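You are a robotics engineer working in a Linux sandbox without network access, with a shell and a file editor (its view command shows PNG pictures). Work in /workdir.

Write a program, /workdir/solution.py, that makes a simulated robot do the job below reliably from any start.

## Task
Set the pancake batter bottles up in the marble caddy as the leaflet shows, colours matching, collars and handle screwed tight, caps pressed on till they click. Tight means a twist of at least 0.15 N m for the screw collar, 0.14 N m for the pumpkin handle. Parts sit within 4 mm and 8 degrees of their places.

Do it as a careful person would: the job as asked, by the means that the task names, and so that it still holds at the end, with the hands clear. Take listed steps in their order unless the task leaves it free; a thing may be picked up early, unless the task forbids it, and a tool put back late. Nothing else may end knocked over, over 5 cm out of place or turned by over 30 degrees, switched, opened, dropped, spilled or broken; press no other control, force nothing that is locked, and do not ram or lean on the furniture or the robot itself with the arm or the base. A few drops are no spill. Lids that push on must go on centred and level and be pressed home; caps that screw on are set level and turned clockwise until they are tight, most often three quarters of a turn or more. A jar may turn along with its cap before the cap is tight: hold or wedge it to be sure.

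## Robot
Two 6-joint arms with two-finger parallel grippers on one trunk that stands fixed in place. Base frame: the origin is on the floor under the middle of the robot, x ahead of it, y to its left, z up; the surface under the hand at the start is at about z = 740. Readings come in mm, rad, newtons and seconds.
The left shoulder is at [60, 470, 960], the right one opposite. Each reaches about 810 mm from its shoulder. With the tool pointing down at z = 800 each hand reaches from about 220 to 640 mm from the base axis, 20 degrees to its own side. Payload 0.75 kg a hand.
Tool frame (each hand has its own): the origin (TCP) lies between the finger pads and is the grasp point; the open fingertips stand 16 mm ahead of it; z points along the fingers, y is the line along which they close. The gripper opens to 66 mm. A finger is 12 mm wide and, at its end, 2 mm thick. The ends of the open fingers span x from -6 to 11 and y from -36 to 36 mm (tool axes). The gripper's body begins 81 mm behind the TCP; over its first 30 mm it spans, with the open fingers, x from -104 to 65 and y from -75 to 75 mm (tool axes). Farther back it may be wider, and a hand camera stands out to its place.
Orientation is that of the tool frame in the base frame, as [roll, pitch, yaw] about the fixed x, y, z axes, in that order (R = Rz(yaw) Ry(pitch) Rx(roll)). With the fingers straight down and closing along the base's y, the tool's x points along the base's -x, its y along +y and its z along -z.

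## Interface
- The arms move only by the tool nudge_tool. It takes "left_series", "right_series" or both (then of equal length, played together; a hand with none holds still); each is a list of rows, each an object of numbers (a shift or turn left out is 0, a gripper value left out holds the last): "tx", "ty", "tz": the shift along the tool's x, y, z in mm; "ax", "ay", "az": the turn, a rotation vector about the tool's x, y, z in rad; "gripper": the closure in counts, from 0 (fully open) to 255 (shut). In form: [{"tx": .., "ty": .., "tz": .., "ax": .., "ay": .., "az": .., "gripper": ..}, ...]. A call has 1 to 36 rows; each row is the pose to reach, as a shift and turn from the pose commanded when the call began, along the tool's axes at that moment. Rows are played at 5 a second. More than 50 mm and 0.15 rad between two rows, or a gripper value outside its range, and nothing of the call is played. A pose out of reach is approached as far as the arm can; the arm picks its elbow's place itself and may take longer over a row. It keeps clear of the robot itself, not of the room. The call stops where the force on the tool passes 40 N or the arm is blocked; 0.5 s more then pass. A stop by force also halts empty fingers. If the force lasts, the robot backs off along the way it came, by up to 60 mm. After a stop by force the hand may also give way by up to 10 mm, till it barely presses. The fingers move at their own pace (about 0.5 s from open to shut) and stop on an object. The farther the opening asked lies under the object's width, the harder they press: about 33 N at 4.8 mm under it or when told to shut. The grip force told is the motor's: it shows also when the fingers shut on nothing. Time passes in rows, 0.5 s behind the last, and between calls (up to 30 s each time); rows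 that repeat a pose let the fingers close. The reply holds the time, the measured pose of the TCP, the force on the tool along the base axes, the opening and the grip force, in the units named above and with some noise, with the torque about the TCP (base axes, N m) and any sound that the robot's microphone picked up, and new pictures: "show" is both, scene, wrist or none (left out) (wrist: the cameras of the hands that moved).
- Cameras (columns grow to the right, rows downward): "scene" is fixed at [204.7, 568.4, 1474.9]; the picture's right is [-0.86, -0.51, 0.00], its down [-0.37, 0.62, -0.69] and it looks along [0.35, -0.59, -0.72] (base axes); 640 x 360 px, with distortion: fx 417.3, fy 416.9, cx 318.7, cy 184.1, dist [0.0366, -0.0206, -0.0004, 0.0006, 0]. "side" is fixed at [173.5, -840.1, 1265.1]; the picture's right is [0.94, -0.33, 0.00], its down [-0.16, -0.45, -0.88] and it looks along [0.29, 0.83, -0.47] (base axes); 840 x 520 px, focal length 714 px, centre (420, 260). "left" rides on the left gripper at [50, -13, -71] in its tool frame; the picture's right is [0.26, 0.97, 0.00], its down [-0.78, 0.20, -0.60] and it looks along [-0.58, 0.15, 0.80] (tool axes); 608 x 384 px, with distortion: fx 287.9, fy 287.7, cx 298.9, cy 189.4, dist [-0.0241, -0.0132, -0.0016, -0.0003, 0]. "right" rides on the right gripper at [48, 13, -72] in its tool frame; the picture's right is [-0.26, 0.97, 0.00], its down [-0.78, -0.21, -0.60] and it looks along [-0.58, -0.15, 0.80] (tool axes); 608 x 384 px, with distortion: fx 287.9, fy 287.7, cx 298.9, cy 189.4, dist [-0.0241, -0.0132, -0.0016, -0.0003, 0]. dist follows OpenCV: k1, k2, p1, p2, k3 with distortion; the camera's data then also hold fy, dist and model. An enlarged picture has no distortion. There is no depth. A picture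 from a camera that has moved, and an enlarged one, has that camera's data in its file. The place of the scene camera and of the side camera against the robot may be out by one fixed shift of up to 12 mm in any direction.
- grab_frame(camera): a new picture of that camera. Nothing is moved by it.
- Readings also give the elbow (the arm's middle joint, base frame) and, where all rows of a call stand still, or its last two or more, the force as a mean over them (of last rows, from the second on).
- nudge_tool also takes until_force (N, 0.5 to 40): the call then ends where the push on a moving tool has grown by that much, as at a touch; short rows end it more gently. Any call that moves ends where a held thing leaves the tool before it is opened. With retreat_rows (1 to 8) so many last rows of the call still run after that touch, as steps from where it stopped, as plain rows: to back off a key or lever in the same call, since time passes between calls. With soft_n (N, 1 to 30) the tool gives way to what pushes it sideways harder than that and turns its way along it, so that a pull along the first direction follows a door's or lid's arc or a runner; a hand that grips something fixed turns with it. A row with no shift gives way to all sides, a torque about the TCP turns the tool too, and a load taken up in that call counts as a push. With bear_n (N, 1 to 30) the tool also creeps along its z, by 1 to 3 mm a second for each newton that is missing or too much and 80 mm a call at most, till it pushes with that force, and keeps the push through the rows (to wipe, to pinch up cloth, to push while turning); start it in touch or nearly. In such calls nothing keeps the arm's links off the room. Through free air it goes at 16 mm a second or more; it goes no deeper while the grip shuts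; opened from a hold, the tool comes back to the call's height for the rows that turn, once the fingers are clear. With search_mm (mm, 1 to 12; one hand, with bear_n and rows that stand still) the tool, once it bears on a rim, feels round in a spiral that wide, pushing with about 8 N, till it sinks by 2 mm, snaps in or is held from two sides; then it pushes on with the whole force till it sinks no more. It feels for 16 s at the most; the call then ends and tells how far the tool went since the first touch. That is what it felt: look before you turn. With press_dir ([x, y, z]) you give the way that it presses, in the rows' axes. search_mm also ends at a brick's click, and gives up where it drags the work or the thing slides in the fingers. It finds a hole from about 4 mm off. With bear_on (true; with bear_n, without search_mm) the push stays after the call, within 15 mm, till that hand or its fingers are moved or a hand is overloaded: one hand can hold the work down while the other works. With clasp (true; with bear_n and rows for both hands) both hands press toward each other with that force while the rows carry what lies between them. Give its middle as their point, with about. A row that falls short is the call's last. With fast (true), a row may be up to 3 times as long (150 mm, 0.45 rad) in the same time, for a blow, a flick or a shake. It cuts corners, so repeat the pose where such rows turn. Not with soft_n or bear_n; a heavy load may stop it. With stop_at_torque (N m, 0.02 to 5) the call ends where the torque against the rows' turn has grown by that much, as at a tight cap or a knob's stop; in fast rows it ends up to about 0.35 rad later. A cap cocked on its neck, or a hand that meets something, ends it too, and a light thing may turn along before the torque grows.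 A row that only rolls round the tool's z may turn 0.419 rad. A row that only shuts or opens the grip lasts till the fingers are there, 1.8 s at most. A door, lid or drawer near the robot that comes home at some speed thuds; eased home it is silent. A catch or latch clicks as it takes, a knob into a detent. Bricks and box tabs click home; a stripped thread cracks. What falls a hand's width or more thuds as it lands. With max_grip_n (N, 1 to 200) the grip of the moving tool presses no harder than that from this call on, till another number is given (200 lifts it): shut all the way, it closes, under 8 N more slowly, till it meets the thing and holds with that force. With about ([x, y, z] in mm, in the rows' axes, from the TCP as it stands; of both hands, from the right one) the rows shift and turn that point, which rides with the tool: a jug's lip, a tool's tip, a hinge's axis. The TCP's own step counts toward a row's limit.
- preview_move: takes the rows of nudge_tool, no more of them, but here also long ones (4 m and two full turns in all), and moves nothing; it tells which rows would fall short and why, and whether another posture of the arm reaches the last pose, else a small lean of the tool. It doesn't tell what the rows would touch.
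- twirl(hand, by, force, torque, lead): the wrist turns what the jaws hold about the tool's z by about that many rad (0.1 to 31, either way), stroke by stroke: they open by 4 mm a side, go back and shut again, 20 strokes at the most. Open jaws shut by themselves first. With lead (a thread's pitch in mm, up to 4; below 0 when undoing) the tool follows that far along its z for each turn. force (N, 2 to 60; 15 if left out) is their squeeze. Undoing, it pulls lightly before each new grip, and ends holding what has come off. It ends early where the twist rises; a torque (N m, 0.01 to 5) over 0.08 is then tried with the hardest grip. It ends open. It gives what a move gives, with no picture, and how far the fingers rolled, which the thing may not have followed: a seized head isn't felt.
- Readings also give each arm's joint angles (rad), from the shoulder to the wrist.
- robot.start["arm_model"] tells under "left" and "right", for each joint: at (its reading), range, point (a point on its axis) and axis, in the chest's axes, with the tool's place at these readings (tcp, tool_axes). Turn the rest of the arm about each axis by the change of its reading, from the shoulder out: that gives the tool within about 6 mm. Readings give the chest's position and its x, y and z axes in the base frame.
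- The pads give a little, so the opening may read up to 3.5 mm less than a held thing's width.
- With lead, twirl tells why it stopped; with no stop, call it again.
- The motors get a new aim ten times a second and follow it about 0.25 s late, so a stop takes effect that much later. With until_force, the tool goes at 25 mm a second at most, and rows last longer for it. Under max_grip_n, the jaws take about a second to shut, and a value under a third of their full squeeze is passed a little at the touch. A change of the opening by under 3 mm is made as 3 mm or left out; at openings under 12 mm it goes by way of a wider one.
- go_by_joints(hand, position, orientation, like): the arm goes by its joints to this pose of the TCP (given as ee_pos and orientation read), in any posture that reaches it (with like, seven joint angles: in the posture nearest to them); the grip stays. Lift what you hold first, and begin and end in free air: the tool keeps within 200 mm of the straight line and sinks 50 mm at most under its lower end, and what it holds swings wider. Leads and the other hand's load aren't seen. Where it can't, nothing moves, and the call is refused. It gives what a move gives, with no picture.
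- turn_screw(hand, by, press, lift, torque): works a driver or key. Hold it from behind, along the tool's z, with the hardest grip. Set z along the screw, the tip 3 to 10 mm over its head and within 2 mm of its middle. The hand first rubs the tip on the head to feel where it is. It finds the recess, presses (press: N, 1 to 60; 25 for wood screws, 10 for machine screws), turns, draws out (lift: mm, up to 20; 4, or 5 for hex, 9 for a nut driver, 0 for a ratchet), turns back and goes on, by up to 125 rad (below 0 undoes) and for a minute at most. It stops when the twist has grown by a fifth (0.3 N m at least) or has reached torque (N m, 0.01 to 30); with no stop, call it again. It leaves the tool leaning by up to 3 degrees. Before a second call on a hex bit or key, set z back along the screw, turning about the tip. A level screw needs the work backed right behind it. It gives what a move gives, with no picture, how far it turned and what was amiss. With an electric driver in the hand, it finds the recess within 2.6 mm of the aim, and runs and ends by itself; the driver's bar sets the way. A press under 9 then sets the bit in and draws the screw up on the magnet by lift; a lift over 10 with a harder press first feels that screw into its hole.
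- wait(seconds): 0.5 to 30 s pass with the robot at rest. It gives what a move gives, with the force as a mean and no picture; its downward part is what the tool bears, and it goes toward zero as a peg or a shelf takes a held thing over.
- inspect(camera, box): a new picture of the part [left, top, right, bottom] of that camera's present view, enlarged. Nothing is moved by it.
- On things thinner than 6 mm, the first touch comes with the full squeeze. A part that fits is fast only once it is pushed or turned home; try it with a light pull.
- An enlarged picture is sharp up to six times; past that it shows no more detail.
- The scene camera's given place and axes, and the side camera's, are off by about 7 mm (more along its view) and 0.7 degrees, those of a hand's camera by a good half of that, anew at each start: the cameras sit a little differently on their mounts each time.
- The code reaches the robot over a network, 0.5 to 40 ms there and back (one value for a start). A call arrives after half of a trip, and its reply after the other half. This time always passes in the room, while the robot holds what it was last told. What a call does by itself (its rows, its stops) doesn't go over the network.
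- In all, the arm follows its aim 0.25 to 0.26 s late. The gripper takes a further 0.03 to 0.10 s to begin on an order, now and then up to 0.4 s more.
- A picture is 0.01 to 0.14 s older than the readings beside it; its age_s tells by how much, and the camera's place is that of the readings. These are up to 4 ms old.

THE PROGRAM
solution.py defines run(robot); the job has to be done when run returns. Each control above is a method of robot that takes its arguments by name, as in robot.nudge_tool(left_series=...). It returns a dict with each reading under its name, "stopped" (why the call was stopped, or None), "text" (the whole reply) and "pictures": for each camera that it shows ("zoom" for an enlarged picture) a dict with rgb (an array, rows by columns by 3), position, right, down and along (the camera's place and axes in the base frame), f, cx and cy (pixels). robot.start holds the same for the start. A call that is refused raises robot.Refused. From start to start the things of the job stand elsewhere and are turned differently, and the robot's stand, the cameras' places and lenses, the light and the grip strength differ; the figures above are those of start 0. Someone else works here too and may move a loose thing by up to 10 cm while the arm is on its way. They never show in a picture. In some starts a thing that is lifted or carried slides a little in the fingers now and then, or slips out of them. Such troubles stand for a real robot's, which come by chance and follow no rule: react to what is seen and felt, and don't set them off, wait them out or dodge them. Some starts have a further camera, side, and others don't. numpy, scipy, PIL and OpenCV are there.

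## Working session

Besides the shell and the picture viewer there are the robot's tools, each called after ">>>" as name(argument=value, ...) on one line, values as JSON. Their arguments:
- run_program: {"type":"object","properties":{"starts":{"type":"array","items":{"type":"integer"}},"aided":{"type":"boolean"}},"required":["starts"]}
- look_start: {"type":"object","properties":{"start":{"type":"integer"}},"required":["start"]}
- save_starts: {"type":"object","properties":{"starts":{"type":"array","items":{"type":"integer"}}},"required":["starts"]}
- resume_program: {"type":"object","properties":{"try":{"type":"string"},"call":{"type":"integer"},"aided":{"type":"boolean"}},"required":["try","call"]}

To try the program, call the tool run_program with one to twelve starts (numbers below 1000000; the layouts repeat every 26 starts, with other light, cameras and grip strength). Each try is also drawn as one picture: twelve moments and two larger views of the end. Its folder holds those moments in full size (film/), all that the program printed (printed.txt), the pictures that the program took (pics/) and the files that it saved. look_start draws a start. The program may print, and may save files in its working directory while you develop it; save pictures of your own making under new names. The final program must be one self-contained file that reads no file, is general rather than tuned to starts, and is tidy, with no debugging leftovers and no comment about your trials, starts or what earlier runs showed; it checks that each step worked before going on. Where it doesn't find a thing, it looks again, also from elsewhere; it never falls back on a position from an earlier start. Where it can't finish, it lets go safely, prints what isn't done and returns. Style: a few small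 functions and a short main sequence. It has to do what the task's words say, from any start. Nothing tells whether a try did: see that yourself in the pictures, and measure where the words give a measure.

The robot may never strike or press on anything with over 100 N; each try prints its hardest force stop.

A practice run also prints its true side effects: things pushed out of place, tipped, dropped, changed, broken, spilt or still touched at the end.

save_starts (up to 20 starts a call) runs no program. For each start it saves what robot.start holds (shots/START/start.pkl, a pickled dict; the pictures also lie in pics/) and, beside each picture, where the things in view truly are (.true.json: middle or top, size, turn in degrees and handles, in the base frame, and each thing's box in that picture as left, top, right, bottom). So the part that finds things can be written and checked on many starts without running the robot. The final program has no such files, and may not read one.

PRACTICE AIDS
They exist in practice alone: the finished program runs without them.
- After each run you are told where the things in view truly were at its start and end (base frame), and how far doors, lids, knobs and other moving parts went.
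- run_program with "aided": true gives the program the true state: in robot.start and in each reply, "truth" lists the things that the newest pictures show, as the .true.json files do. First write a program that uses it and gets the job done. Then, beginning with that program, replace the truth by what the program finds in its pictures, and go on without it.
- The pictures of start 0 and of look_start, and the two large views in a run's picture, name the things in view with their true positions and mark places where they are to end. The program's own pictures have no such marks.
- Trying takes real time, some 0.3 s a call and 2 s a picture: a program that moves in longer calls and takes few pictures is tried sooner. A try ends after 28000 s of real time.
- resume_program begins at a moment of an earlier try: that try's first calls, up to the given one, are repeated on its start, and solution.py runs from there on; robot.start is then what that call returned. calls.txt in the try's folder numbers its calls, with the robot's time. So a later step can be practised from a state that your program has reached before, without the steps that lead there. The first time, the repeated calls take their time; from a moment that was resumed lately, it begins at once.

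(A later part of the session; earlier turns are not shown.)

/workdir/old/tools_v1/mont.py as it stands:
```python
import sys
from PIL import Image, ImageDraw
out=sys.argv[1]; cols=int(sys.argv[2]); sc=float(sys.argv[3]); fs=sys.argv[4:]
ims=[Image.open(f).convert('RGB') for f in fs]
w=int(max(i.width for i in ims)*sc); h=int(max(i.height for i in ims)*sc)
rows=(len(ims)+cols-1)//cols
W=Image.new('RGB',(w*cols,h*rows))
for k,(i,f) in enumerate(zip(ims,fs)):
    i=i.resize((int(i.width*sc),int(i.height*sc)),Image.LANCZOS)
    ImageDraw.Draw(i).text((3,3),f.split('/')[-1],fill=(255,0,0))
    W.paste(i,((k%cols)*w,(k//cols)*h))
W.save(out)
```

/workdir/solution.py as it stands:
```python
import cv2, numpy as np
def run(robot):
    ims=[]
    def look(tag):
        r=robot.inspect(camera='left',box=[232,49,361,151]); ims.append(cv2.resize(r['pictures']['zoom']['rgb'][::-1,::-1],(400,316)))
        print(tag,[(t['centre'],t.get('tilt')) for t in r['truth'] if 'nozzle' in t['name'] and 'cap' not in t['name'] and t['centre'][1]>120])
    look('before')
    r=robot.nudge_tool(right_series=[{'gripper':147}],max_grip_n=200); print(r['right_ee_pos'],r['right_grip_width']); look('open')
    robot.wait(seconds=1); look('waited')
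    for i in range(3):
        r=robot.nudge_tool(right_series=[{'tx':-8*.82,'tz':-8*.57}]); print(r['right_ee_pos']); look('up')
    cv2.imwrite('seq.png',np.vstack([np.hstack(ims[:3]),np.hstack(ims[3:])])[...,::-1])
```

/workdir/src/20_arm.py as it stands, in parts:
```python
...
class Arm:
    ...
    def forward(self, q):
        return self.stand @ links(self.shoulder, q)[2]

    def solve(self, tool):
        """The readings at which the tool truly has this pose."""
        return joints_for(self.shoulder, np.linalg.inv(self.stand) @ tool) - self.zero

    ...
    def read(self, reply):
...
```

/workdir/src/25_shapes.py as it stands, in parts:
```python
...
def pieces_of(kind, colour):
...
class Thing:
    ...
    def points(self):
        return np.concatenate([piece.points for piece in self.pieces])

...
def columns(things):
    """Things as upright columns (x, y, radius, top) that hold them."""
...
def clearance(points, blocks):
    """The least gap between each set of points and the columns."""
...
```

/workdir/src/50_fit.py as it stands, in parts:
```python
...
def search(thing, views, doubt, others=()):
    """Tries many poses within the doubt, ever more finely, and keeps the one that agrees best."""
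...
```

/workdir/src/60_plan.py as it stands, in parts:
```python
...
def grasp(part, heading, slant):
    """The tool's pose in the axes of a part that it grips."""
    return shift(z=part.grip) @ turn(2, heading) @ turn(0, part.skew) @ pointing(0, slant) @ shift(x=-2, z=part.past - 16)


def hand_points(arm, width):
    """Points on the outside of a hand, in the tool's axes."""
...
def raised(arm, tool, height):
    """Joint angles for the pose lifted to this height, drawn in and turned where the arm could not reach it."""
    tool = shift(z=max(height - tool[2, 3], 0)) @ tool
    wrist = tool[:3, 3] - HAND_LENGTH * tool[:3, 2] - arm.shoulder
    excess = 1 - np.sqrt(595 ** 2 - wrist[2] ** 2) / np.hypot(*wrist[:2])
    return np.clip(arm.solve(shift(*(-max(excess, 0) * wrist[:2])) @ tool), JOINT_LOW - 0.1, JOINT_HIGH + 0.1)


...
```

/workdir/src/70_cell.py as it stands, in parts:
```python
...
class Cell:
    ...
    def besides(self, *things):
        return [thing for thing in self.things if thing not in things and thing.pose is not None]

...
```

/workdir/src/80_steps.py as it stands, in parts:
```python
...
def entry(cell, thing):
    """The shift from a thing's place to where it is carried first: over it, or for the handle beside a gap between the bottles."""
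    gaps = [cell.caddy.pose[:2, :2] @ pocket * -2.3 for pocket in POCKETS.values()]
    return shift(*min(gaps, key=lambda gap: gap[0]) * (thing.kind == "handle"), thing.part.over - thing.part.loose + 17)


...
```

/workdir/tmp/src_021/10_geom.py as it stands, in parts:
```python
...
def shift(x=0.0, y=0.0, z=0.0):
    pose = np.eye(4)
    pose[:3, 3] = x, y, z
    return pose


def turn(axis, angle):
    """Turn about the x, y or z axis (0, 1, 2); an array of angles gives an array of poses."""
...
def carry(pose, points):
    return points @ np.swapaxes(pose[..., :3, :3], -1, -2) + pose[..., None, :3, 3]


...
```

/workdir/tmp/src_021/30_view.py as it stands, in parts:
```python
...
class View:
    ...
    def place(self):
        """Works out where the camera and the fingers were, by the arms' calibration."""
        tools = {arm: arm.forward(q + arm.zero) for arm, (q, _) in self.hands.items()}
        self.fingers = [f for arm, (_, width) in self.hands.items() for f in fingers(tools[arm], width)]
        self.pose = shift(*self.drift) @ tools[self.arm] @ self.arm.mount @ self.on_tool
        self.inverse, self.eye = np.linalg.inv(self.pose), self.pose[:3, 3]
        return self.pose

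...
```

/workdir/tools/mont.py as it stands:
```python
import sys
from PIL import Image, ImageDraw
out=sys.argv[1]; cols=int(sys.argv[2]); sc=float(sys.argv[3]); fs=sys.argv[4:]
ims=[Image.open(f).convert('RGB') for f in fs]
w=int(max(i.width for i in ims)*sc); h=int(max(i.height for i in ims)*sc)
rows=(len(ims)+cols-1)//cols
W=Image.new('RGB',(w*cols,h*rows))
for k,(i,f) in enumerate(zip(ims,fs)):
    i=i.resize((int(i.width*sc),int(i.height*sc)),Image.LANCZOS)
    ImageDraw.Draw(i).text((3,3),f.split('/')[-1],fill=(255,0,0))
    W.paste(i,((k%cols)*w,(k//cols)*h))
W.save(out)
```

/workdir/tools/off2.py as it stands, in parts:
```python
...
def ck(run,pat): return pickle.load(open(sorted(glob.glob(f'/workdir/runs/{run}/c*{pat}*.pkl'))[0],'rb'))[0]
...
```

View /workdir/runs/023_start27/seq.png

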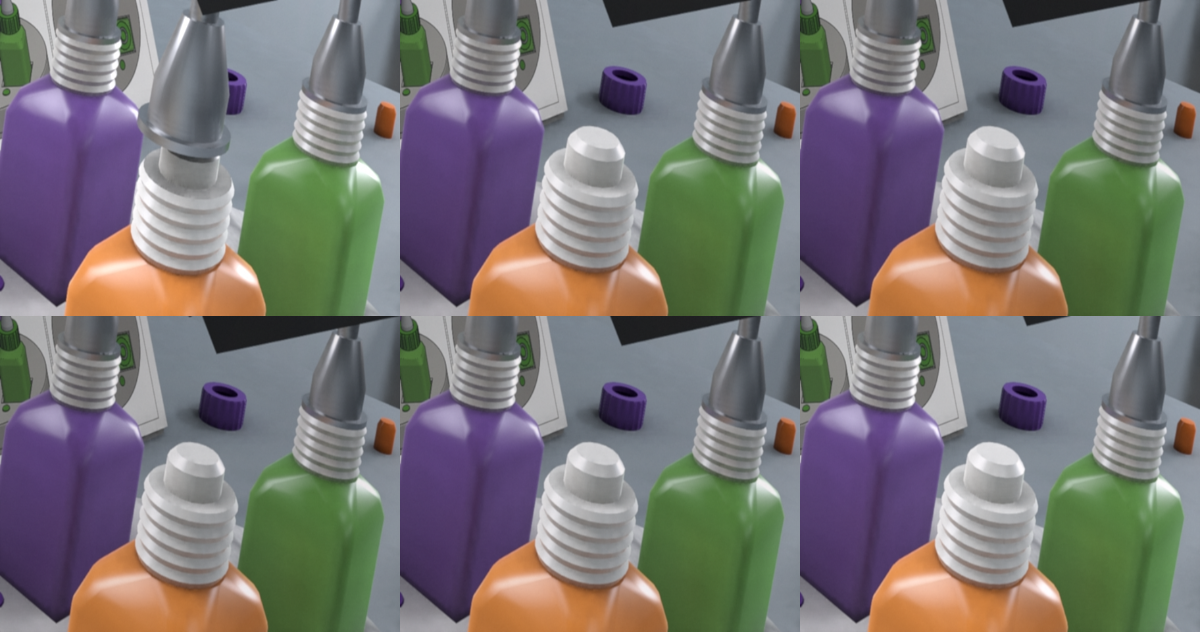

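```bash
cd /workdir && cp tmp/sol_022.py solution.py; R=runs/022_start27; awk '/^(26[3-9]|27[0-7]) /{p=1} /^278 /{p=0} p' $R/texts.txt | grep -E "^[0-9]+ nudge|right_ee_pos|right_force|right_joint|reach|limit" | tr '\n' ' ' | sed 's/ \([0-9][0-9][0-9] [nwi]\)/\n\1/g' | sed 's/right_//g' | cut -c1-250; grep -c "reach" runs/022_*/log.txt
```

```text
263 nudge_tool {'series': 2}  ee_pos: [509.2, 132.9, 912.7] force: [-0.4, -0.7, -1.5] joint angles: [0.937, 1.035, 0.0, 0.665, -0.061, 0.461, 0.145] ee_pos: [509.3, 132.9, 912.9] force: [0.5, 0.0, 0.4] joint angles: [0.937, 1.035, 0.0, 0.665, -0.061,
268 nudge_tool {'series': 2}  ee_pos: [512.5, 132.8, 917.2] force: [-4.0, -4.4, 0.2] joint angles: [0.939, 1.056, 0.0, 0.6, -0.089, 0.518, 0.155]
269 nudge_tool {'series': 2}  ee_pos: [509.4, 135.3, 914.2] force: [1.2, 1.5, 0.6] joint angles: [0.944, 1.058, 0.0, 0.607, -0.099, 0.508, 0.168]
270 nudge_tool {'series': 8}  ee_pos: [509.8, 135.2, 905.0] force: [-1.2, -3.1, 1.4] joint angles: [0.946, 1.073, 0.0, 0.606, -0.108, 0.503, 0.176]
271 nudge_tool {'series': 32}  ee_pos: [508.2, 136.4, 899.4] force: [0.4, 0.3, -0.6] joint angles: [0.948, 1.086, 0.0, 0.593, -0.106, 0.515, 0.175] ee_pos: [508.3, 136.6, 899.6] force: [0.1, 1.7, 0.5] joint angles: [0.948, 1.086, 0.0, 0.593, -0.105, 
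276 nudge_tool {'series': 2}  ee_pos: [509.8, 137.5, 907.2] force: [-0.1, 0.2, 0.0] joint angles: [0.948, 1.087, 0.0, 0.571, -0.108, 0.524, 0.176]
277 nudge_tool {'series': 1, 'max_grip_n': 200}  ee_pos: [509.9, 137.7, 907.5] force: [-1.9, -2.5, -0.3] joint angles: [0.948, 1.087, 0.0, 0.571, -0.11, 0.522, 0.178] 
runs/022_start27/log.txt:0
runs/022_start29/log.txt:0
runs/022_start34/log.txt:0
runs/022_start36/log.txt:0
runs/022_start39/log.txt:1
runs/022_start46/log.txt:0
runs/022_start48/log.txt:0
runs/022_start50/log.txt:0
```

```bash
cd /workdir && R=runs/022_start50; awk '/^(83[5-9]|84[0-8]) /{p=1} /^849 /{p=0} p' $R/texts.txt | grep -E "^[0-9]+ nudge|left_ee_pos|left_force|left_joint" | tr '\n' ' ' | sed 's/ \([0-9][0-9][0-9] [nwi]\)/\n\1/g' | sed 's/left_//g' | cut -c1-170; sed -n '/lead_in/,/FAILED/p' $R/log.txt | cut -c1-170 | head -40; for s in 39 36; do grep -A22 "missed the nozzle" runs/022_start$s/log.txt | grep -E "found|fit nozzle|pick" | cut -c1-120 | head -5; grep "^ nozzle" runs/022_start$s/log.txt; done; grep reach runs/022_start39/log.txt
```

```text
835 nudge_tool {'series': 2}  ee_pos: [546.8, 98.4, 971.1] force: [-0.3, -0.4, -1.2] joint angles: [0.414, 0.922, 0.0, 0.606, 0.813, 1.497, -1.353]
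836 nudge_tool {'series': 2}  ee_pos: [546.8, 98.4, 971.1] force: [0.9, -0.5, 0.7] joint angles: [0.414, 0.922, 0.0, 0.606, 0.813, 1.497, -1.353]
837 nudge_tool {'series': 2}  ee_pos: [546.8, 98.4, 971.2] force: [0.4, 0.0, -0.8] joint angles: [0.414, 0.922, 0.0, 0.606, 0.813, 1.497, -1.353]
838 nudge_tool {'series': 2}  ee_pos: [546.8, 98.5, 971.2] force: [0.3, 0.2, 0.1] joint angles: [0.414, 0.922, 0.0, 0.606, 0.813, 1.497, -1.353]
839 nudge_tool {'series': 8}  ee_pos: [546.4, 98.3, 948.0] force: [-5.4, 2.2, -0.3] joint angles: [0.414, 0.962, 0.0, 0.602, 0.813, 1.501, -1.351] ee_pos: [546.5, 98.3, 9
842 nudge_tool {'right_series': 8}  ee_pos: [546.7, 98.3, 948.1] force: [-4.4, 2.3, -0.2] joint angles: [0.414, 0.963, 0.0, 0.6, 0.813, 1.501, -1.351] ee_pos: [546.8, 98.
845 nudge_tool {'series': 2}  ee_pos: [546.5, 98.5, 949.2] force: [-4.3, 2.7, -2.3] joint angles: [0.414, 0.963, 0.0, 0.595, 0.813, 1.508, -1.344]
846 nudge_tool {'series': 1, 'max_grip_n': 200}  ee_pos: [546.7, 98.5, 949.5] force: [-3.9, 1.6, -1.2] joint angles: [0.414, 0.963, 0.0, 0.593, 0.813, 1.508, -1.344]
847 nudge_tool {'series': 4}  ee_pos: [545.6, 98.9, 985.9] force: [-4.3, 1.6, -0.3] joint angles: [0.414, 0.99, 0.0, 0.421, 0.813, 1.611, -1.241] ee_pos: [545.7, 98.9, 98
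  lead_in #808 t1432 left [544.  91. 780.]
   watch az -151 el 18 far 201
   watch az -81 el 18 far 253
   swing -4.0
   fit handle 0.81 pivot [-1.08  1.29  1.15] turn [ 0.75 -1.14  0.  ] r [-1.5  0.7 -0.6] 0.67 n168 r [ 0.4 -1.6  0.1] 0.66 n47 v0814_handle
     -> off [-0.22 -3.6  -2.4 ] tilt [-2.87  0.12  0.24]
  seat #817 t1456 left [544.  91. 780.]
   watch az -176 el 19 far 297
   watch az -171 el 38 far 299
   swing 0.5
   fit handle 0.82 pivot [ 0.49 -0.36 -0.84] turn [ 0.08 -4.61 -0.01] r [-0.7  1.1 -0.8] 0.71 n124 r [ 0.8  0.5 -1.4] 0.57 n163 v0823_handle
     -> off [13.03  1.29 26.74] tilt [ 0.73 -4.66  0.2 ]
   settle 1 [1.03 0.62 1.13] [-0.  -0.5  0. ]
   settle 3 [ 0.75 -0.23  1.8 ] [-0.  -0.2 -0. ]
   watch az -176 el 19 far 250
   swing -1.0
   fit handle 0.84 pivot [ 1.66 -0.2  -0.09] turn [ 0.96  0.7  -0.  ] r [ 0.7  0.5 -1.3] 0.51 n160 r [ 0.1  1.2 -1.3] 0.64 n123 v0832_handle
     -> off [-0.26 -0.25 16.82] tilt [-0.03  0.75  0.07]
   settle 0 [-0.26 -0.25  1.32] [-0.   0.8  0.1]
     lower [541.3  92.6 779.1] F [-5.4  2.2 -0.3] T [-0.02 -0.03 -0.01] -0.04 w 40.1 28.5
   watch az -172 el 38 far 301
   swing -1.0
   fit handle 0.84 pivot [ 0.03  0.18 -0.59] turn [1.   0.02 0.01] r [ 0.   0.8 -1.2] 0.64 n106 r [ 1.4  0.5 -1.3] 0.54 n146 v0844_handle
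     -> off [-3.14  1.3  -1.9 ] tilt [0.68 2.3  0.1 ]
  let_go #844 t1489 left handle
  check #847 t1493 left handle [544.  91. 780.] 40.50
      ! 848 wait None ['heard: thud']
   watch az -176 el 19 far 250
   fit handle 0.10 pivot [-0.3  -1.36  3.89] turn [-2.62  0.16  0.01] r [ 0.8  0.  -1.4] 0.56 n149 r [ 0.3  1.  -1.1] 0.67 n108 v0852_handle
   FAILED Failed('the handle is not to be seen')
  lead_in #909 t1646 left [544.  91. 781.]
   watch az -152 el 18 far 205
   watch az -81 el 18 far 252
   swing -2.5
   fit handle 0.79 pivot [-0.48  0.76  1.92] turn [-0.28 -0.72 -0.  ] r [-1.3  0.5 -0.8] 0.67 n169 r [-0.  -2.1  0.6] 0.69 n48 v0915_handle
     -> off [-0.05 -5.53  0.15] tilt [-2.76  0.08  0.01]
  seat #918 t1671 left [544.  91. 781.]
   watch az -176 el 19 far 305
   watch az -167 el 37 far 299
   swing 0.5
  fit nozzle 0.00 pivot [0.22 0.08 0.05] turn [ 0. -0.  0.] 
  found nozzle [ 764. -304.  739.] lean 0 score 0.58
  pick #297 t467 right nozzle [-7. -4. 42.]
   fit nozzle 0.47 pivot [0.52 1.38 0.23] turn [-0.  0.  0.]  v0301_nozzle
 nozzle [ 611. -122.  740.] lean 0 score 0.57
 nozzle [ 629. -285.  740.] lean 0 score 0.53
 nozzle [ 647. -234.  740.] lean 0 score 0.53
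  fit nozzle -0.00 pivot [-0.13  0.09 -0.03] turn [-0.  0. -0.] 
  fit nozzle 0.52 pivot [-0.45 -0.22 -0.67] turn [ 0. -0. -0.] 
  fit nozzle 0.51 pivot [-0.28 -0.14 -0.91] turn [-0. -0. -0.] 
  found nozzle [200.  15. 740.] lean 0 score 0.43
  pick #243 t392 right nozzle [-3. -5. 44.]
 nozzle [ 309. -174.  740.] lean 0 score 0.55
 nozzle [ 530. -160.  740.] lean 0 score 0.52
 nozzle [ 615. -172.  740.] lean 0 score 0.55
   FAILED Failed("out of the right arm's reach")
```

```bash
cd /workdir && for s in 50 34 27 48 46 39 29 36; do echo -n "$s: "; awk '/set_up/{if(k)printf "%s:%d/%d ",k,n,st; k=substr($4,1,1) substr($5,1,2); if($4=="nozzle")k="no"; if($4=="handle")k="H"; n=0; st=0} / lower /{n++} / stir /{st++} END{printf "%s:%d/%d\n",k,n,st}' runs/022_start$s/log.txt; done; for s in 50 34 48 46 39 29 36; do echo -n "$s: "; awk '/ screw /{n=0;m=0} /stroke \[/{n++; l=$0} /stopped in row/{m++} /let_go/{if(n){match(l,/T \[[^]]*\]/); t=substr(l,RSTART,RLENGTH); split(t,a,/[ \]]+/); printf "%d(%d) %s| ",n,m,a[length(a)-1]}; n=0}' runs/022_start$s/log.txt; echo; done; grep -h "swing" runs/022_*/log.txt | awk '{printf "%s ",$2}'
```

```text
50: pbo:2/0 gbo:2/1 obo:2/1 no:1/0 no:1/0 no:1/0 oco:1/0 gco:1/1 pco:1/1 pca:1/0 gca:2/2 oca:1/0 H:1/0 H:1/0
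34: pbo:2/1 gbo:2/0 obo:2/1 no:1/1 no:1/0 no:1/0 oco:1/1 gco:1/0 pco:0/0 pco:1/1 pca:1/0 gca:2/2 oca:1/0 H:8/0
27: pbo:2/1 gbo:2/1 obo:2/1 no:1/0 no:1/1 no:1/1 no:0/0 no:0/0 no:0/0 no:0/0 no:0/0
48: pbo:2/1 gbo:2/1 obo:2/1 no:1/1 no:1/0 no:1/0 oco:4/3 gco:1/1 pco:1/1 pca:1/0 gca:1/0 oca:1/0 H:0/0 H:1/0
46: pbo:2/1 gbo:3/2 obo:2/1 no:1/1 no:1/0 no:2/2 oco:1/1 gco:4/4 pco:1/0 pca:1/1 gca:1/0 oca:1/1 H:1/0 H:0/0 H:0/0
39: pbo:2/1 gbo:2/1 obo:2/1 no:1/1 no:1/0 no:0/0 no:1/0 no:1/0 oco:1/1 gco:1/1 pco:1/0 pca:1/0 gca:1/0 oca:1/1 H:10/0 H:3/0
29: pbo:2/0 gbo:2/1 obo:2/1 no:1/0 no:1/0 no:1/0 oco:1/0 gco:1/0 pco:1/0 pca:1/0 gca:1/1 oca:0/0 oca:0/0 oca:0/0 oca:0/0 oca:0/0 oca:0/0
36: pbo:2/1 gbo:2/1 obo:4/2 no:0/0 no:1/1 no:1/0 no:1/0 oco:1/0 gco:1/0 pco:1/1 pca:1/1 gca:1/1 oca:1/0 H:6/0
50: 20(1) 0.36| 20(1) 0.35| 20(1) 0.33| 17(1) 0.28| 
34: 22(1) 0.29| 21(1) 0.29| 56(1) 0.29| 19(1) 0.31| 
48: 21(1) 0.4| 21(1) 0.31| 23(1) 0.32| 17(1) 0.3| 
46: 23(1) 0.34| 21(1) 0.31| 53(1) 0.41| 18(1) 0.29| 3(1) 0.28| 2(1) 0.33| 
39: 20(1) 0.31| 21(1) 0.36| 21(1) 0.32| 26(2) 0.33| 
29: 20(1) 0.35| 21(1) 0.35| 54(1) 0.31| 
36: 24(1) 0.31| 20(1) 0.34| 67(1) 0.34| 19(1) 0.3| 
-1.0 -4.0 0.5 0.5 0.5 0.5 0.5 0.5 0.5 0.5 -1.0 0.5 0.5 0.5 0.5 0.5 0.5 0.5 -1.0 0.5 -1.0 0.5 0.5 0.5 -1.0 0.5 0.5 0.5 0.5 -1.0 0.5 0.5 -1.0 2.0 0.5 0.5 2.0 0.5 0.5 0.5 0.5 0.5 0.5 0.5 0.5 0.5 -1.0 0.5 0.5 -2.5 -1.0 0.5 -1.0 -1.0 -1.0 -13.0 -2.5 -1.0 2.0 0.5 0.5 -1.0 0.5 0.5 15.5 -1.0 -1.0 -1.0 -1.0 -10.0 0.5 0.5 0.5 -1.0 -5.5 -4.0 0.5 -1.0 -1.0 33.5 -2.5 0.5 -1.0 0.5 
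```

```bash
cd /workdir && for f in runs/02[02]_*/log.txt; do awk -v f=${f:5:11} '/pick .* nozzle/{on=1; g=$0; sub(/.*\[/,"[",g)} on&&/fit nozzle/{ft=$0; sub(/.*pivot /,"",ft); sub(/ turn.*/,"",ft)} on&&/settle/{s=$0; sub(/^ *settle [0-9]+ /,"",s); sub(/\] .*/,"]",s)} on&&/ grip /{w=$(NF-1); print f,g,"dz",s,"w",w; on=0}' $f; done | sed 's/  */ /g' | awk '{print}' | sort -k1,1 | cut -c1-90 | paste - - 
```

```text
020_start0/ [-2. -1. 45.] dz [ 0.15 0.96 -0.34] w 6.5	020_start0/ [-4. 2. 44.] dz [-0.22 -0.07 0.92] w 6.5
020_start0/ [-6. 3. 43.] dz [-0.03 0.01 1.29] w 6.3	020_start1/ [ 1. 2. 45.] dz [-0.06 0.23 -0.38] w 6.6
020_start1/ [-1. 2. 45.] dz [0.02 0.42 0.79] w 6.7	020_start1/ [-4. -7. 41.] dz [0.38 0.22 1.27] w 6.7
020_start1/ [-8. -2. 41.] dz [ 0.44 -0.11 0.63] w 0.0	020_start11 [ 0. -5. 44.] dz [ 0.32 -0.11 0.33] w 6.6
020_start11 [-2. -1. 45.] dz [-0.3 0.73 1.39] w 6.6	020_start11 [-6. 3. 43.] dz [ 0.04 -0.45 0.41] w 6.3
020_start4/ [-0. -5. 44.] dz [-0.3 0.51 1.47] w 6.7	020_start4/ [-1. 1. 45.] dz [0.08 0.36 0.44] w 6.7
020_start4/ [-5. -3. 44.] dz [-0.82 0.32 1.38] w 6.4	020_start5/ [ 1. -8. 41.] dz [0.75 0.48 0.74] w 6.6
020_start5/ [-2. 1. 45.] dz [ 0.56 -0.05 2.17] w 6.6	020_start5/ [-8. -1. 42.] dz [-0.26 -0.74 -0.05] w 6.6
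020_start6/ [-2. -4. 44.] dz [-0.07 -0.34 2.3 ] w 6.2	020_start6/ [-2. 0. 45.] dz [-0.23 -0.39 0.51] w 6.6
020_start6/ [-6. -1. 43.] dz [0.85 0.28 0.48] w 6.6	020_start8/ [ 1. -2. 45.] dz [0.81 0.27 1.14] w 6.2
020_start8/ [-3. -2. 45.] dz [-0.27 0.34 0.82] w 6.4	020_start8/ [-4. 4. 44.] dz [-0.61 0.19 0.63] w 6.5
020_start9/ [-5. 0. 44.] dz [0.31 0.6 0.74] w 6.5	020_start9/ [-5. 4. 43.] dz [-0.5 -1.29 1.35] w 0.0
020_start9/ [-8. 3. 41.] dz [0.46 0.87 1.78] w 6.5	020_start9/ [-9. 2. 40.] dz [-0.56 -0.06 -0.54] w 6.5
022_start27 [ 1. 2. 45.] dz [0.22 0.04 2.48] w 6.5	022_start27 [ 1. 4. 45.] dz [-0.38 -0.5 1.05] w 6.5
022_start27 [-8. 0. 42.] dz [0.8 0.33 1.43] w 6.8	022_start29 [-1. 4. 45.] dz [-0.66 0.06 0.64] w 6.4
022_start29 [-4. 4. 44.] dz [ 0.34 -0.33 1.21] w 6.4	022_start29 [-6. 0. 44.] dz [-0.21 -0.43 0.9 ] w 6.4
022_start34 [-3. -2. 45.] dz [-0.3 -0.13 0.34] w 6.7	022_start34 [-3. 3. 44.] dz [-0.29 0.63 -0.95] w 6.7
022_start34 [-4. 4. 44.] dz [-0.05 -0.3 0.79] w 6.7	022_start36 [ 2. -0. 45.] dz [-0.15 0.36 -0.01] w 6.6
022_start36 [ 2. -0. 45.] dz [-0.46 -0.12 1.38] w 6.6	022_start36 [ 2. -5. 44.] dz [ 0.6 0.71 -1.2 ] w 0.0
022_start36 [-1. -1. 45.] dz [0.59 0.07 2.92] w 6.5	022_start36 [-3. -5. 44.] dz [0.46 0.14 0.72] w 6.5
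022_start39 [ 1. 2. 45.] dz [ 0.49 -0.19 -0.19] w 6.5	022_start39 [ 4. -0. 45.] dz [0.34 0.31 1. ] w 6.5
022_start39 [-3. -3. 44.] dz [-0.19 -0.11 1.43] w 6.5	022_start39 [-5. 0. 44.] dz [ 0.27 -0.64 1.57] w 6.5
022_start39 [-7. -4. 42.] dz [ 0.66 -0.47 1.21] w 6.5	022_start39 [-8. 0. 42.] dz [-0.09 -0.98 -0.81] w 0.0
022_start46 [-0. -5. 44.] dz [0.11 0.32 0.32] w 6.5	022_start46 [-0. 2. 45.] dz [0.05 0.05 1.14] w 6.5
022_start46 [-5. -2. 44.] dz [-0.34 -0.65 1.18] w 6.3	022_start48 [-0. -9. 41.] dz [ 0.65 -0.39 0.65] w 6.6
022_start48 [-4. 2. 44.] dz [ 0.02 -0.21 -0.37] w 6.6	022_start48 [-8. 0. 42.] dz [-0.58 -0.06 0.05] w 6.6
022_start50 [ 4. -1. 45.] dz [ 0.63 -0.63 1.15] w 6.6	022_start50 [-4. 3. 44.] dz [0.62 0.58 0.46] w 6.5
022_start50 [-4. 4. 44.] dz [0.77 0.16 0.46] w 6.6	022_start50 [-5. -4. 43.] dz [ 0.9 -0.01 3.4 ] w 6.6
```

```bash
cd /workdir && python3 tools/mont.py tmp/m.png 2 1 runs/022_start39/v0272_nozzle.jpg runs/022_start36/v0220_nozzle.jpg; for p in "39 27[3-9] 28[0-1]" "36 22[1-9] 23[0-1]"; do set -- $p; awk "/^($2) /{p=1} /^($3) /{p=0} p" runs/022_start$1/texts.txt | grep -E "^[0-9]+ nudge|right_ee_pos|right_force|right_grip|heard" | tr '\n' ' ' | sed 's/ \([0-9][0-9][0-9] [nwi]\)/\n\1/g' | sed 's/right_//g' | cut -c1-150; echo; done
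```

```text
273 nudge_tool {'series': 3}  ee_pos: [613.4, -270.0, 799.1] force: [-2.2, -1.2, 1.5] grip_width: 27.9
274 nudge_tool {'series': 2}  ee_pos: [614.8, -268.8, 799.6] force: [-1.6, -1.5, 0.5] grip_width: 27.9
275 nudge_tool {'series': 2}  ee_pos: [613.1, -266.7, 797.1] force: [-0.6, 0.0, 0.5] grip_width: 27.9
276 nudge_tool {'series': 4}  ee_pos: [615.3, -267.0, 784.3] force: [-1.6, -0.5, 1.6] grip_width: 27.9
277 nudge_tool {'series': 2}  ee_pos: [613.1, -266.7, 781.1] force: [-1.0, -0.1, 0.3] grip_width: 27.9
278 nudge_tool {'series': 2}  ee_pos: [615.7, -266.0, 785.3] force: [0.5, 0.2, -0.2] grip_width: 27.9
279 nudge_tool {'series': 2}  ee_pos: [614.4, -267.0, 783.7] force: [0.8, 0.4, -0.6] grip_width: 27.9 

221 nudge_tool {'series': 3}  ee_pos: [315.9, -179.1, 802.6] force: [-1.3, -1.5, 1.2] grip_width: 28.0
222 nudge_tool {'series': 2}  ee_pos: [314.1, -178.0, 803.9] force: [0.2, -0.4, 0.4] grip_width: 28.0
223 nudge_tool {'series': 5}  ee_pos: [318.3, -175.8, 787.6] force: [-1.6, -0.7, 0.9] grip_width: 28.0
224 nudge_tool {'series': 2}  ee_pos: [316.6, -176.6, 786.7] force: [1.4, 0.1, -1.2] grip_width: 28.0
225 nudge_tool {'series': 2}  ee_pos: [314.2, -177.2, 785.8] force: [-0.1, -0.3, -0.9] grip_width: 28.0
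226 nudge_tool {'series': 2}  ee_pos: [315.3, -177.5, 785.0] force: [0.5, -0.5, 0.0] grip_width: 28.0
227 nudge_tool {'series': 1, 'max_grip_n': 200}  ee_pos: [313.7, -177.8, 785.3] force: [0.1, -0.6, 0.3] grip_width: 0.0
228 nudge_tool {'series': 1, 'max_grip_n': 200}  ee_pos: [314.6, -177.6, 785.0] force: [0.1, -0.7, -0.6] grip_width: 66.0
229 nudge_tool {'series': 24}  ee_pos: [329.0, -398.2, 998.0] force: [1.0, 0.2, -0.1] grip_width: 66.0 
```

View /workdir/tmp/m.png

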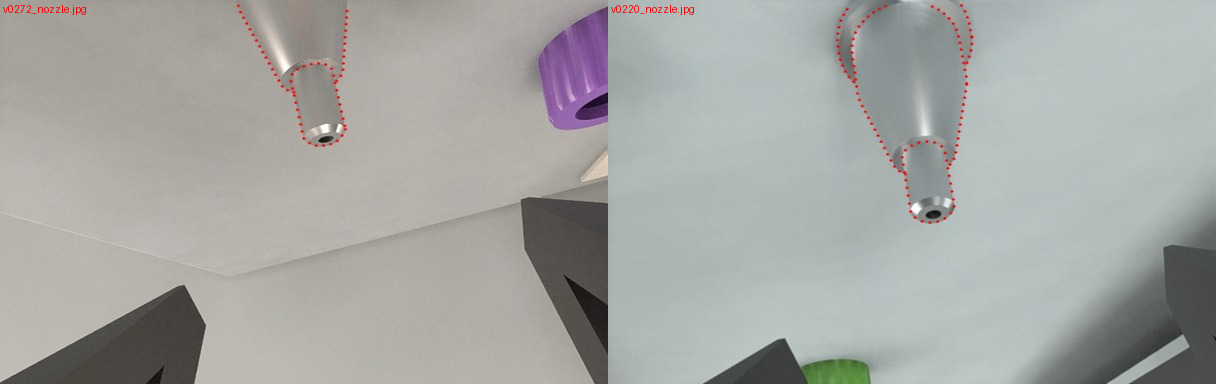

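```bash
cd /workdir && R=runs/022_start50; python3 tools/mont.py tmp/m.png 1 1 $R/v0832_handle.jpg $R/v0844_handle.jpg runs/022_start46/v1020_handle.jpg; grep -A20 "missed the nozzle" runs/020_start[19]/log.txt | grep -E "found" | cut -c1-120;  grep -h "^ nozzle" runs/020_start[19]/log.txt
```

```text
runs/020_start1/log.txt-  found nozzle [608. -34. 740.] lean 0 score 0.51
runs/020_start9/log.txt-  found nozzle [ 578. -180.  739.] lean 0 score 0.55
 nozzle [546. -49. 740.] lean 0 score 0.51
 nozzle [258. -84. 740.] lean 0 score 0.45
 nozzle [424. 274. 740.] lean 0 score 0.68
 nozzle [ 613. -182.  740.] lean 0 score 0.54
 nozzle [431. -87. 740.] lean 0 score 0.56
 nozzle [483. -92. 740.] lean 0 score 0.40
```

View /workdir/tmp/m.png

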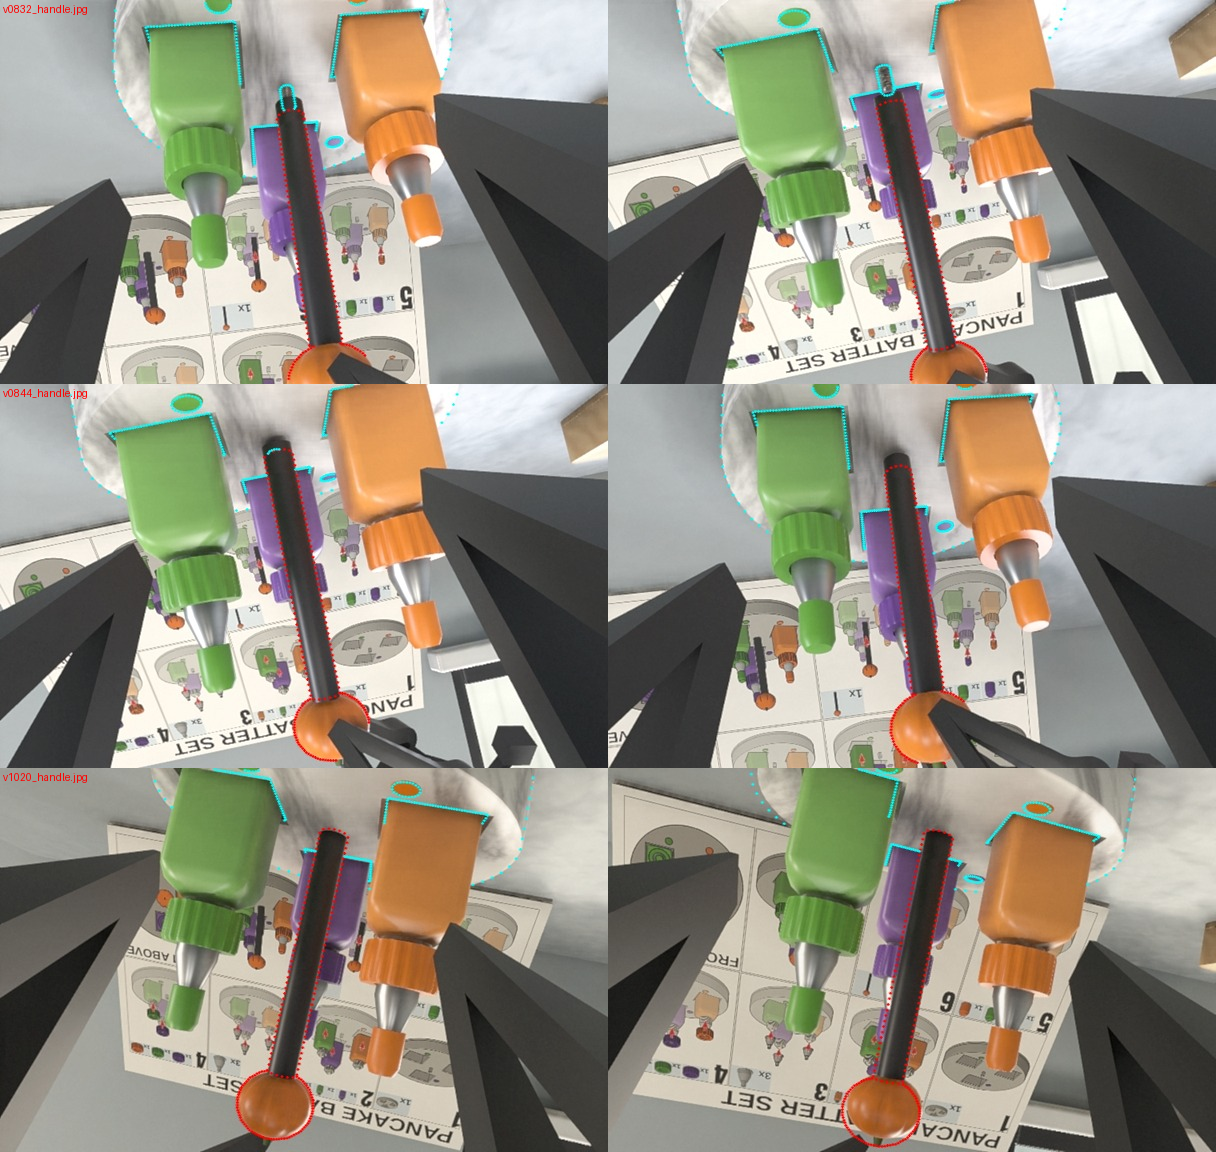

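```bash
cd /workdir && cat >> tools/off2.py <<'E'
def fix(c):
    for t in c.things: t.part=PARTS[t.kind]; t.failed_grasps=[]; t.pieces=pieces_of(t.kind,t.colour)
    return c
def at_call(c,run,n):
    "sets the arms to the readings of call n"
    blk=re.search(rf'^{n} (nudge_tool|wait).*?(?=^\d+ \w+ \{{|\Z)',open(f'/workdir/runs/{run}/texts.txt').read(),re.S|re.M)[0]
    r={k:eval(v) for k,v in re.findall(r'^((?:left|right)_[a-z_ ]+): ([-\[0-9].*)$',blk,re.M) if 'mean' not in v}
    for a in c.arms: a.read(r)
E
cat > tmp/t48.py <<'E'
exec(open('/workdir/tools/off2.py').read())
print(os.popen('grep -A9 "pick #810" runs/022_start48/log.txt | tail -4 | cut -c1-100').read())
c=fix(ck('022_start48','handle')); h=[t for t in c.things if t.kind=='handle'][0]; a=c.arms[0]
n=int(re.search(r'withdraw #(\d+)',open('runs/022_start48/log.txt').read())[1]); at_call(c,'022_start48',n)
hold=grasp(h.part,15*DEG,50*DEG); a.held=h; a.grasp=np.linalg.inv(hold); place=c.caddy.pose@shift(z=40.5)@turn(2,235*DEG)
goal=entry(c,h)@place@hold; points=np.r_[hand_points(a,40),carry(a.grasp,h.points[::5])]
print(a.q,a.solve(goal))
for height in range(940,1100,30):
    f,l=raised(a,a.tool,height),raised(a,goal,height); sw=carry(a.forward(np.linspace(f,l,30)+a.zero),points)
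    print(height,f,l,clearance(sw,c.clutter).min(),clearance(sw,columns(c.besides(h))).min(),clearance(sw,c.clutter).argmin(), sw[...,0].max())
E
python3 tmp/t48.py; for s in 34 39 36; do echo "== $s"; sed -n '/lead_in/,/screw/p' runs/022_start$s/log.txt | awk '/watch/{w=w" "$3"/"$5} /-> off/{o=$0; sub(/.*off /,"",o); sub(/ tilt.*/,"",o); printf "%s %s\n",w,o; w=""} /lower/{f=$0; sub(/.*F /,"",f); sub(/ T.*/,"",f); printf "   DIP F%s\n",f}' | sed 's/  */ /g' | paste - - - | head -14; done
```

```text
  FAILED Failed('no way there for the left arm')
 withdraw #821 t1380
  set_down #821 t1380 left [233.  43. 748.]
   swing -10.0

[-0.41  0.97  1.07  0.69  0.68  1.41] [-0.52  0.42  1.54 -0.99  1.15  1.77]
940 [-0.41  0.76  0.94  0.51  0.95  1.68] [-0.52  0.42  1.54 -0.99  1.15  1.77] 65.69332497643711 -11.039445914460536 2 803.5865103080738
970 [-0.41  0.75  0.87  0.49  1.03  1.74] [-0.52  0.42  1.53 -0.99  1.16  1.76] 69.06406135359471 -15.251404452394809 11 803.5865103080738
1000 [-0.41  0.75  0.76  0.46  1.12  1.79] [-0.52  0.38  1.48 -0.96  1.21  1.69] 73.76789668349636 -16.041664314403498 8 803.5865103080739
1030 [-0.41  0.77  0.62  0.44  1.23  1.85] [-0.52  0.36  1.42 -0.94  1.26  1.62] 67.68404515467189 -8.15070221976032 10 803.5865103080738
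1060 [-0.41  0.73  0.59  0.43  1.29  1.89] [-0.52  0.34  1.34 -0.92  1.32  1.54] 100.0 -5.763341547742932 0 793.3364970147933
1090 [-0.41  0.68  0.59  0.43  1.34  1.91] [-0.52  0.33  1.25 -0.91  1.38  1.47] 100.0 11.54392255918799 0 779.3861617048327
== 34
 -109/18 -171/18 [ 1.92 -4.3 -5.12]	 -172/18 -86/19 [-1.07 0.6 31.03]	 -172/19 [ 0.32 -0.84 17.9 ]
 DIP F[0.1 0.8 0.7]	 -86/19 [2.25 0.14 9.86]	 -171/19 [ 1.49 1.24 10.14]
 DIP F[0.5 0.3 1. ]	 -86/18 [ 1.19 -0.08 9.83]	 -171/18 [-0.57 1.93 17. ]
 DIP F[-1.9 1.4 3.7]	 -86/19 [ 2.59 -0.94 9.72]	 -171/19 [ 2.05 0.01 10.54]
 DIP F[ 0.1 -0.2 3. ]	 -86/19 [ 2.94 -2.48 10.34]	 -171/19 [ 0.94 0.26 21.75]
 DIP F[ 0.4 -0.7 4. ]	 -85/19 [ 2.93 -2.06 9.84]	 -171/18 [ 0.97 -0.06 21.74]
 DIP F[-3.8 2.8 3. ]	 -86/19 [ 5.97 -1.83 9.76]	 -171/19 [ 1.55 2.46 18.89]
 DIP F[-3.6 3.7 2. ]	 -85/19 [ 0.45 -1.34 9.75]	 -171/19 [ 1.27 2.02 14.91]
 DIP F[ 3.1 -3.9 -2.1]	 -86/18 [-0.34 0.92 -0.52]	 -171/19 [-0.27 1.05 -0.61]
== 39
 -106/19 -161/19 [-2.57 6.68 -1.94]	 -171/18 -176/29 [ 9.54 1.4 27.4 ]	 -166/18 [-10.14 -0.35 16.5 ]
 DIP F[-3.6 1.6 6.9]	 179/18 [-5. -2.1 10.66]	 -160/19 [-1.68 -0.03 12.79]
 DIP F[-2.3 0.8 3.9]	 -86/19 [-2.98 -0.52 8.82]	 -166/18 [-2. -1.08 17.47]
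 DIP F[-0.3 0.1 4. ]	 -86/19 [1.98 0.28 9.92]	 -165/18 [ 0.65 0.73 15.27]
 DIP F[-1.7 0.8 4.1]	 -86/19 [ 0.46 -1.17 9.93]	 -166/18 [ 0.15 -1.1 18.62]
 DIP F[-2. 0.7 4.7]	 -86/19 [ 4.16 -1.93 9.97]	 -166/18 [ 0.8 0.05 15.67]
 DIP F[-0.4 -0.3 2.8]	 -86/18 [-0.63 -2.68 10.31]	 -165/18 [-0.63 -0.15 15.74]
 DIP F[0. 1.1 3.2]	 -86/19 [ 3.77 -2.08 10.01]	 -171/20 [ 1.12 -1.11 18.34]
 DIP F[-0.1 1.6 5.4]	 179/18 [-0.05 -2.13 9.77]	 -161/18 [ 2.99 1.34 17.48]
 DIP F[1.3 0. 1.9]	 -86/18 [-1.07 1.07 6.06]	 -167/18 [-2.25 -3.52 13.76]
 DIP F[-2.5 1.3 3.4]	 -85/19 [ 0.93 -1.78 8.52]	 -106/18 -161/18 [ 2.99 -4.23 -2.11]
 -171/18 -176/29 [-1.9 -0.31 29.45]	 -166/18 [ 7.37 2.35 14.99]	 DIP F[-2.3 1. 4.8]
 179/19 [ 0.85 -2.35 11.12]	 -161/18 [-7.37 -0.4 13.09]	 DIP F[-2.7 1.5 3.7]
 -86/19 [ 1. -0.57 8.81]	 -166/18 [ 1.54 -1.07 15.78]	 DIP F[-0.4 0. 0.2]
== 36
 -151/18 -91/18 [-2.65 6.02 -7.49]	 -171/18 -85/19 [-0.17 -1.14 28.04]	 -171/19 [-0.3 0.59 13.54]
 DIP F[-1.6 2.1 4.1]	 -86/18 [ 2.76 -2.77 10.4 ]	 -171/19 [ 0.49 1.68 18.61]
 DIP F[0.7 0.4 2.2]	 -86/19 [-1.99 -0.3 10.35]	 -172/19 [-0.18 1.4 17.76]
 DIP F[-1.9 1.4 3.6]	 -86/19 [ 1.11 -0.06 10.37]	 -171/19 [-0.56 0.8 18.32]
 DIP F[-3.7 2.8 2.9]	 -86/19 [ 4.04 -0.32 10.5 ]	 -171/19 [ 1.19 -1.06 16.05]
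 DIP F[-0.7 0.3 3.5]	 -86/18 [ 1.21 -1.7 10.78]	 -170/19 [-1.09 0.86 15.12]
 DIP F[-3.1 1.7 -0.3]	 -86/18 [-1.07 0.59 1.43]	 -171/19 [-1.25 0.83 -0.22]
```

```bash
cd /workdir && for s in 34 36; do echo "== $s"; sed -n '/ seat .*/p' runs/022_start$s/log.txt | tail -1; sed -n '/lead_in/,/screw/p' runs/022_start$s/log.txt | grep -E "lower|fit handle|-> off" | sed 's/ [lr] \[.*//; s/ T \[.*//; s/fit handle//; s/tilt.*//; s/  */ /g' | tail -n +5 | paste - - - - - | cut -c1-260 | head -8; done; R=runs/022_start34; n=$(grep -A3 -m1 " lower" <(sed -n '/lead_in/,$p' $R/log.txt) | grep -o "v[0-9]*_" | tr -d 'v_'); awk "/^$((n-12)) /{p=1} /^$((n-3)) /{p=0} p" $R/texts.txt | grep -E "^[0-9]+ nudge|left_ee_pos|left_joint" | tr '\n' ' ' | sed 's/ \([0-9]* [nwi][a-z_]* {\)/\n\1/g' | sed 's/left_//g' | cut -c1-140
```

```text
== 34
  seat #868 t1525 left [535. -13. 780.]
 0.84 pivot [-0.73 0.27 -1.68] turn [-0.66 0.06 0. ]	 -> off [ 0.32 -0.84 17.9 ] 	 lower [536.4 -14.1 790. ] F [0.1 0.8 0.7]	 0.81 pivot [0.91 0.38 0.43] turn [-0.38 -0.16 0. ]	 -> off [2.25 0.14 9.86] 
 0.77 pivot [-0.27 -0.45 -2.1 ] turn [-0.4 0.05 0. ]	 -> off [ 1.49 1.24 10.14] 	 lower [535.3 -13.1 788.5] F [0.5 0.3 1. ]	 0.81 pivot [-0.01 0.45 1.92] turn [-0.16 -0.15 0. ]	 -> off [ 1.19 -0.08 9.83] 
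 0.82 pivot [-0.37 0.01 -0.57] turn [-0.51 -0.01 -0. ]	 -> off [-0.57 1.93 17. ] 	 lower [536.5 -14.1 789.8] F [-1.9 1.4 3.7]	 0.84 pivot [0.43 0.08 0.38] turn [-0.24 -0.08 0. ]	 -> off [ 2.59 -0.94 9.72] 
 0.83 pivot [-0.28 -0.32 0.49] turn [-0.5 -0.11 0. ]	 -> off [ 2.05 0.01 10.54] 	 lower [538.1 -15. 790.4] F [ 0.1 -0.2 3. ]	 0.83 pivot [-0.48 0.15 0.34] turn [1.07 0.3 0. ]	 -> off [ 2.94 -2.48 10.34] 
 0.85 pivot [ 0.47 -0.14 -0.52] turn [-0.39 -0.17 0. ]	 -> off [ 0.94 0.26 21.75] 	 lower [537. -14.9 790.4] F [ 0.4 -0.7 4. ]	 0.85 pivot [ 0.45 0.4 -0.1 ] turn [-0.43 0. 0. ]	 -> off [ 2.93 -2.06 9.84] 
 0.83 pivot [-1.04 -0.36 0.27] turn [-0.37 0.05 -0. ]	 -> off [ 0.97 -0.06 21.74] 	 lower [539. -15.4 790.6] F [-3.8 2.8 3. ]	 0.86 pivot [ 1.1 0.32 -0.4 ] turn [-0.11 -0.08 -0. ]	 -> off [ 5.97 -1.83 9.76] 
 0.79 pivot [-0.5 -0.26 0.25] turn [-0.13 0.01 0. ]	 -> off [ 1.55 2.46 18.89] 	 lower [534.4 -14.1 790.4] F [-3.6 3.7 2. ]	 0.82 pivot [ 0.48 0.09 -0.18] turn [-0.36 -0.11 -0. ]	 -> off [ 0.45 -1.34 9.75] 
 0.79 pivot [0.06 0.21 0.78] turn [-0.45 0.03 0. ]	 -> off [ 1.27 2.02 14.91] 	 lower [534.2 -10. 781. ] F [ 3.1 -3.9 -2.1]	 0.80 pivot [-0.28 -0.41 -1.07] turn [ 0.43 0.13 -0. ]	 -> off [-0.34 0.92 -0.52] 
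== 36
  seat #968 t1630 left [539. -10. 780.]
 0.78 pivot [ 0.04 0.32 -0.44] turn [-0.31 -0.22 0. ]	 -> off [-0.3 0.59 13.54] 	 lower [541.9 -12.8 790.7] F [-1.6 2.1 4.1]	 0.73 pivot [ 0.21 0.42 -0.01] turn [-0.33 0.15 0. ]	 -> off [ 2.76 -2.77 10.4 ] 
 0.75 pivot [ 1.31 -0.36 0.05] turn [-0.16 0.04 0. ]	 -> off [ 0.49 1.68 18.61] 	 lower [538. -11.2 790.8] F [0.7 0.4 2.2]	 0.82 pivot [-1. 0.36 -0.13] turn [1.29 0.05 0.01]	 -> off [-1.99 -0.3 10.35] 
 0.79 pivot [ 0.11 -0.38 -0.27] turn [-0.27 0.21 0. ]	 -> off [-0.18 1.4 17.76] 	 lower [539.9 -9.8 790.3] F [-1.9 1.4 3.6]	 0.79 pivot [-0.46 0.44 0.48] turn [-0.45 -0.24 0. ]	 -> off [ 1.11 -0.06 10.37] 
 0.78 pivot [-0.43 -0.59 -0.37] turn [-0.01 0.32 0. ]	 -> off [-0.56 0.8 18.32] 	 lower [541.6 -10.6 790.5] F [-3.7 2.8 2.9]	 0.72 pivot [0.28 0.53 0.4 ] turn [-0.32 -0.37 -0. ]	 -> off [ 4.04 -0.32 10.5 ] 
 0.80 pivot [ 0.84 -0.44 -0.74] turn [ 0.66 0.2 -0. ]	 -> off [ 1.19 -1.06 16.05] 	 lower [541.1 -11.9 790.1] F [-0.7 0.3 3.5]	 0.80 pivot [-1.24 0.55 0.81] turn [-0.26 -0.23 -0. ]	 -> off [ 1.21 -1.7 10.78] 
 0.80 pivot [ 0.23 -0.44 -0.51] turn [-0.26 0.09 0. ]	 -> off [-1.09 0.86 15.12] 	 lower [537. -8.6 782. ] F [-3.1 1.7 -0.3]	 0.81 pivot [ 0.25 0.35 -0.01] turn [ 0.68 -0.13 0. ]	 -> off [-1.07 0.59 1.43] 
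 0.82 pivot [-1.12 0.65 -0.22] turn [ 0.07 0.05 -0. ]	 -> off [-1.25 0.83 -0.22] 			bash: 0901: value too great for base (error token is "0901")
```

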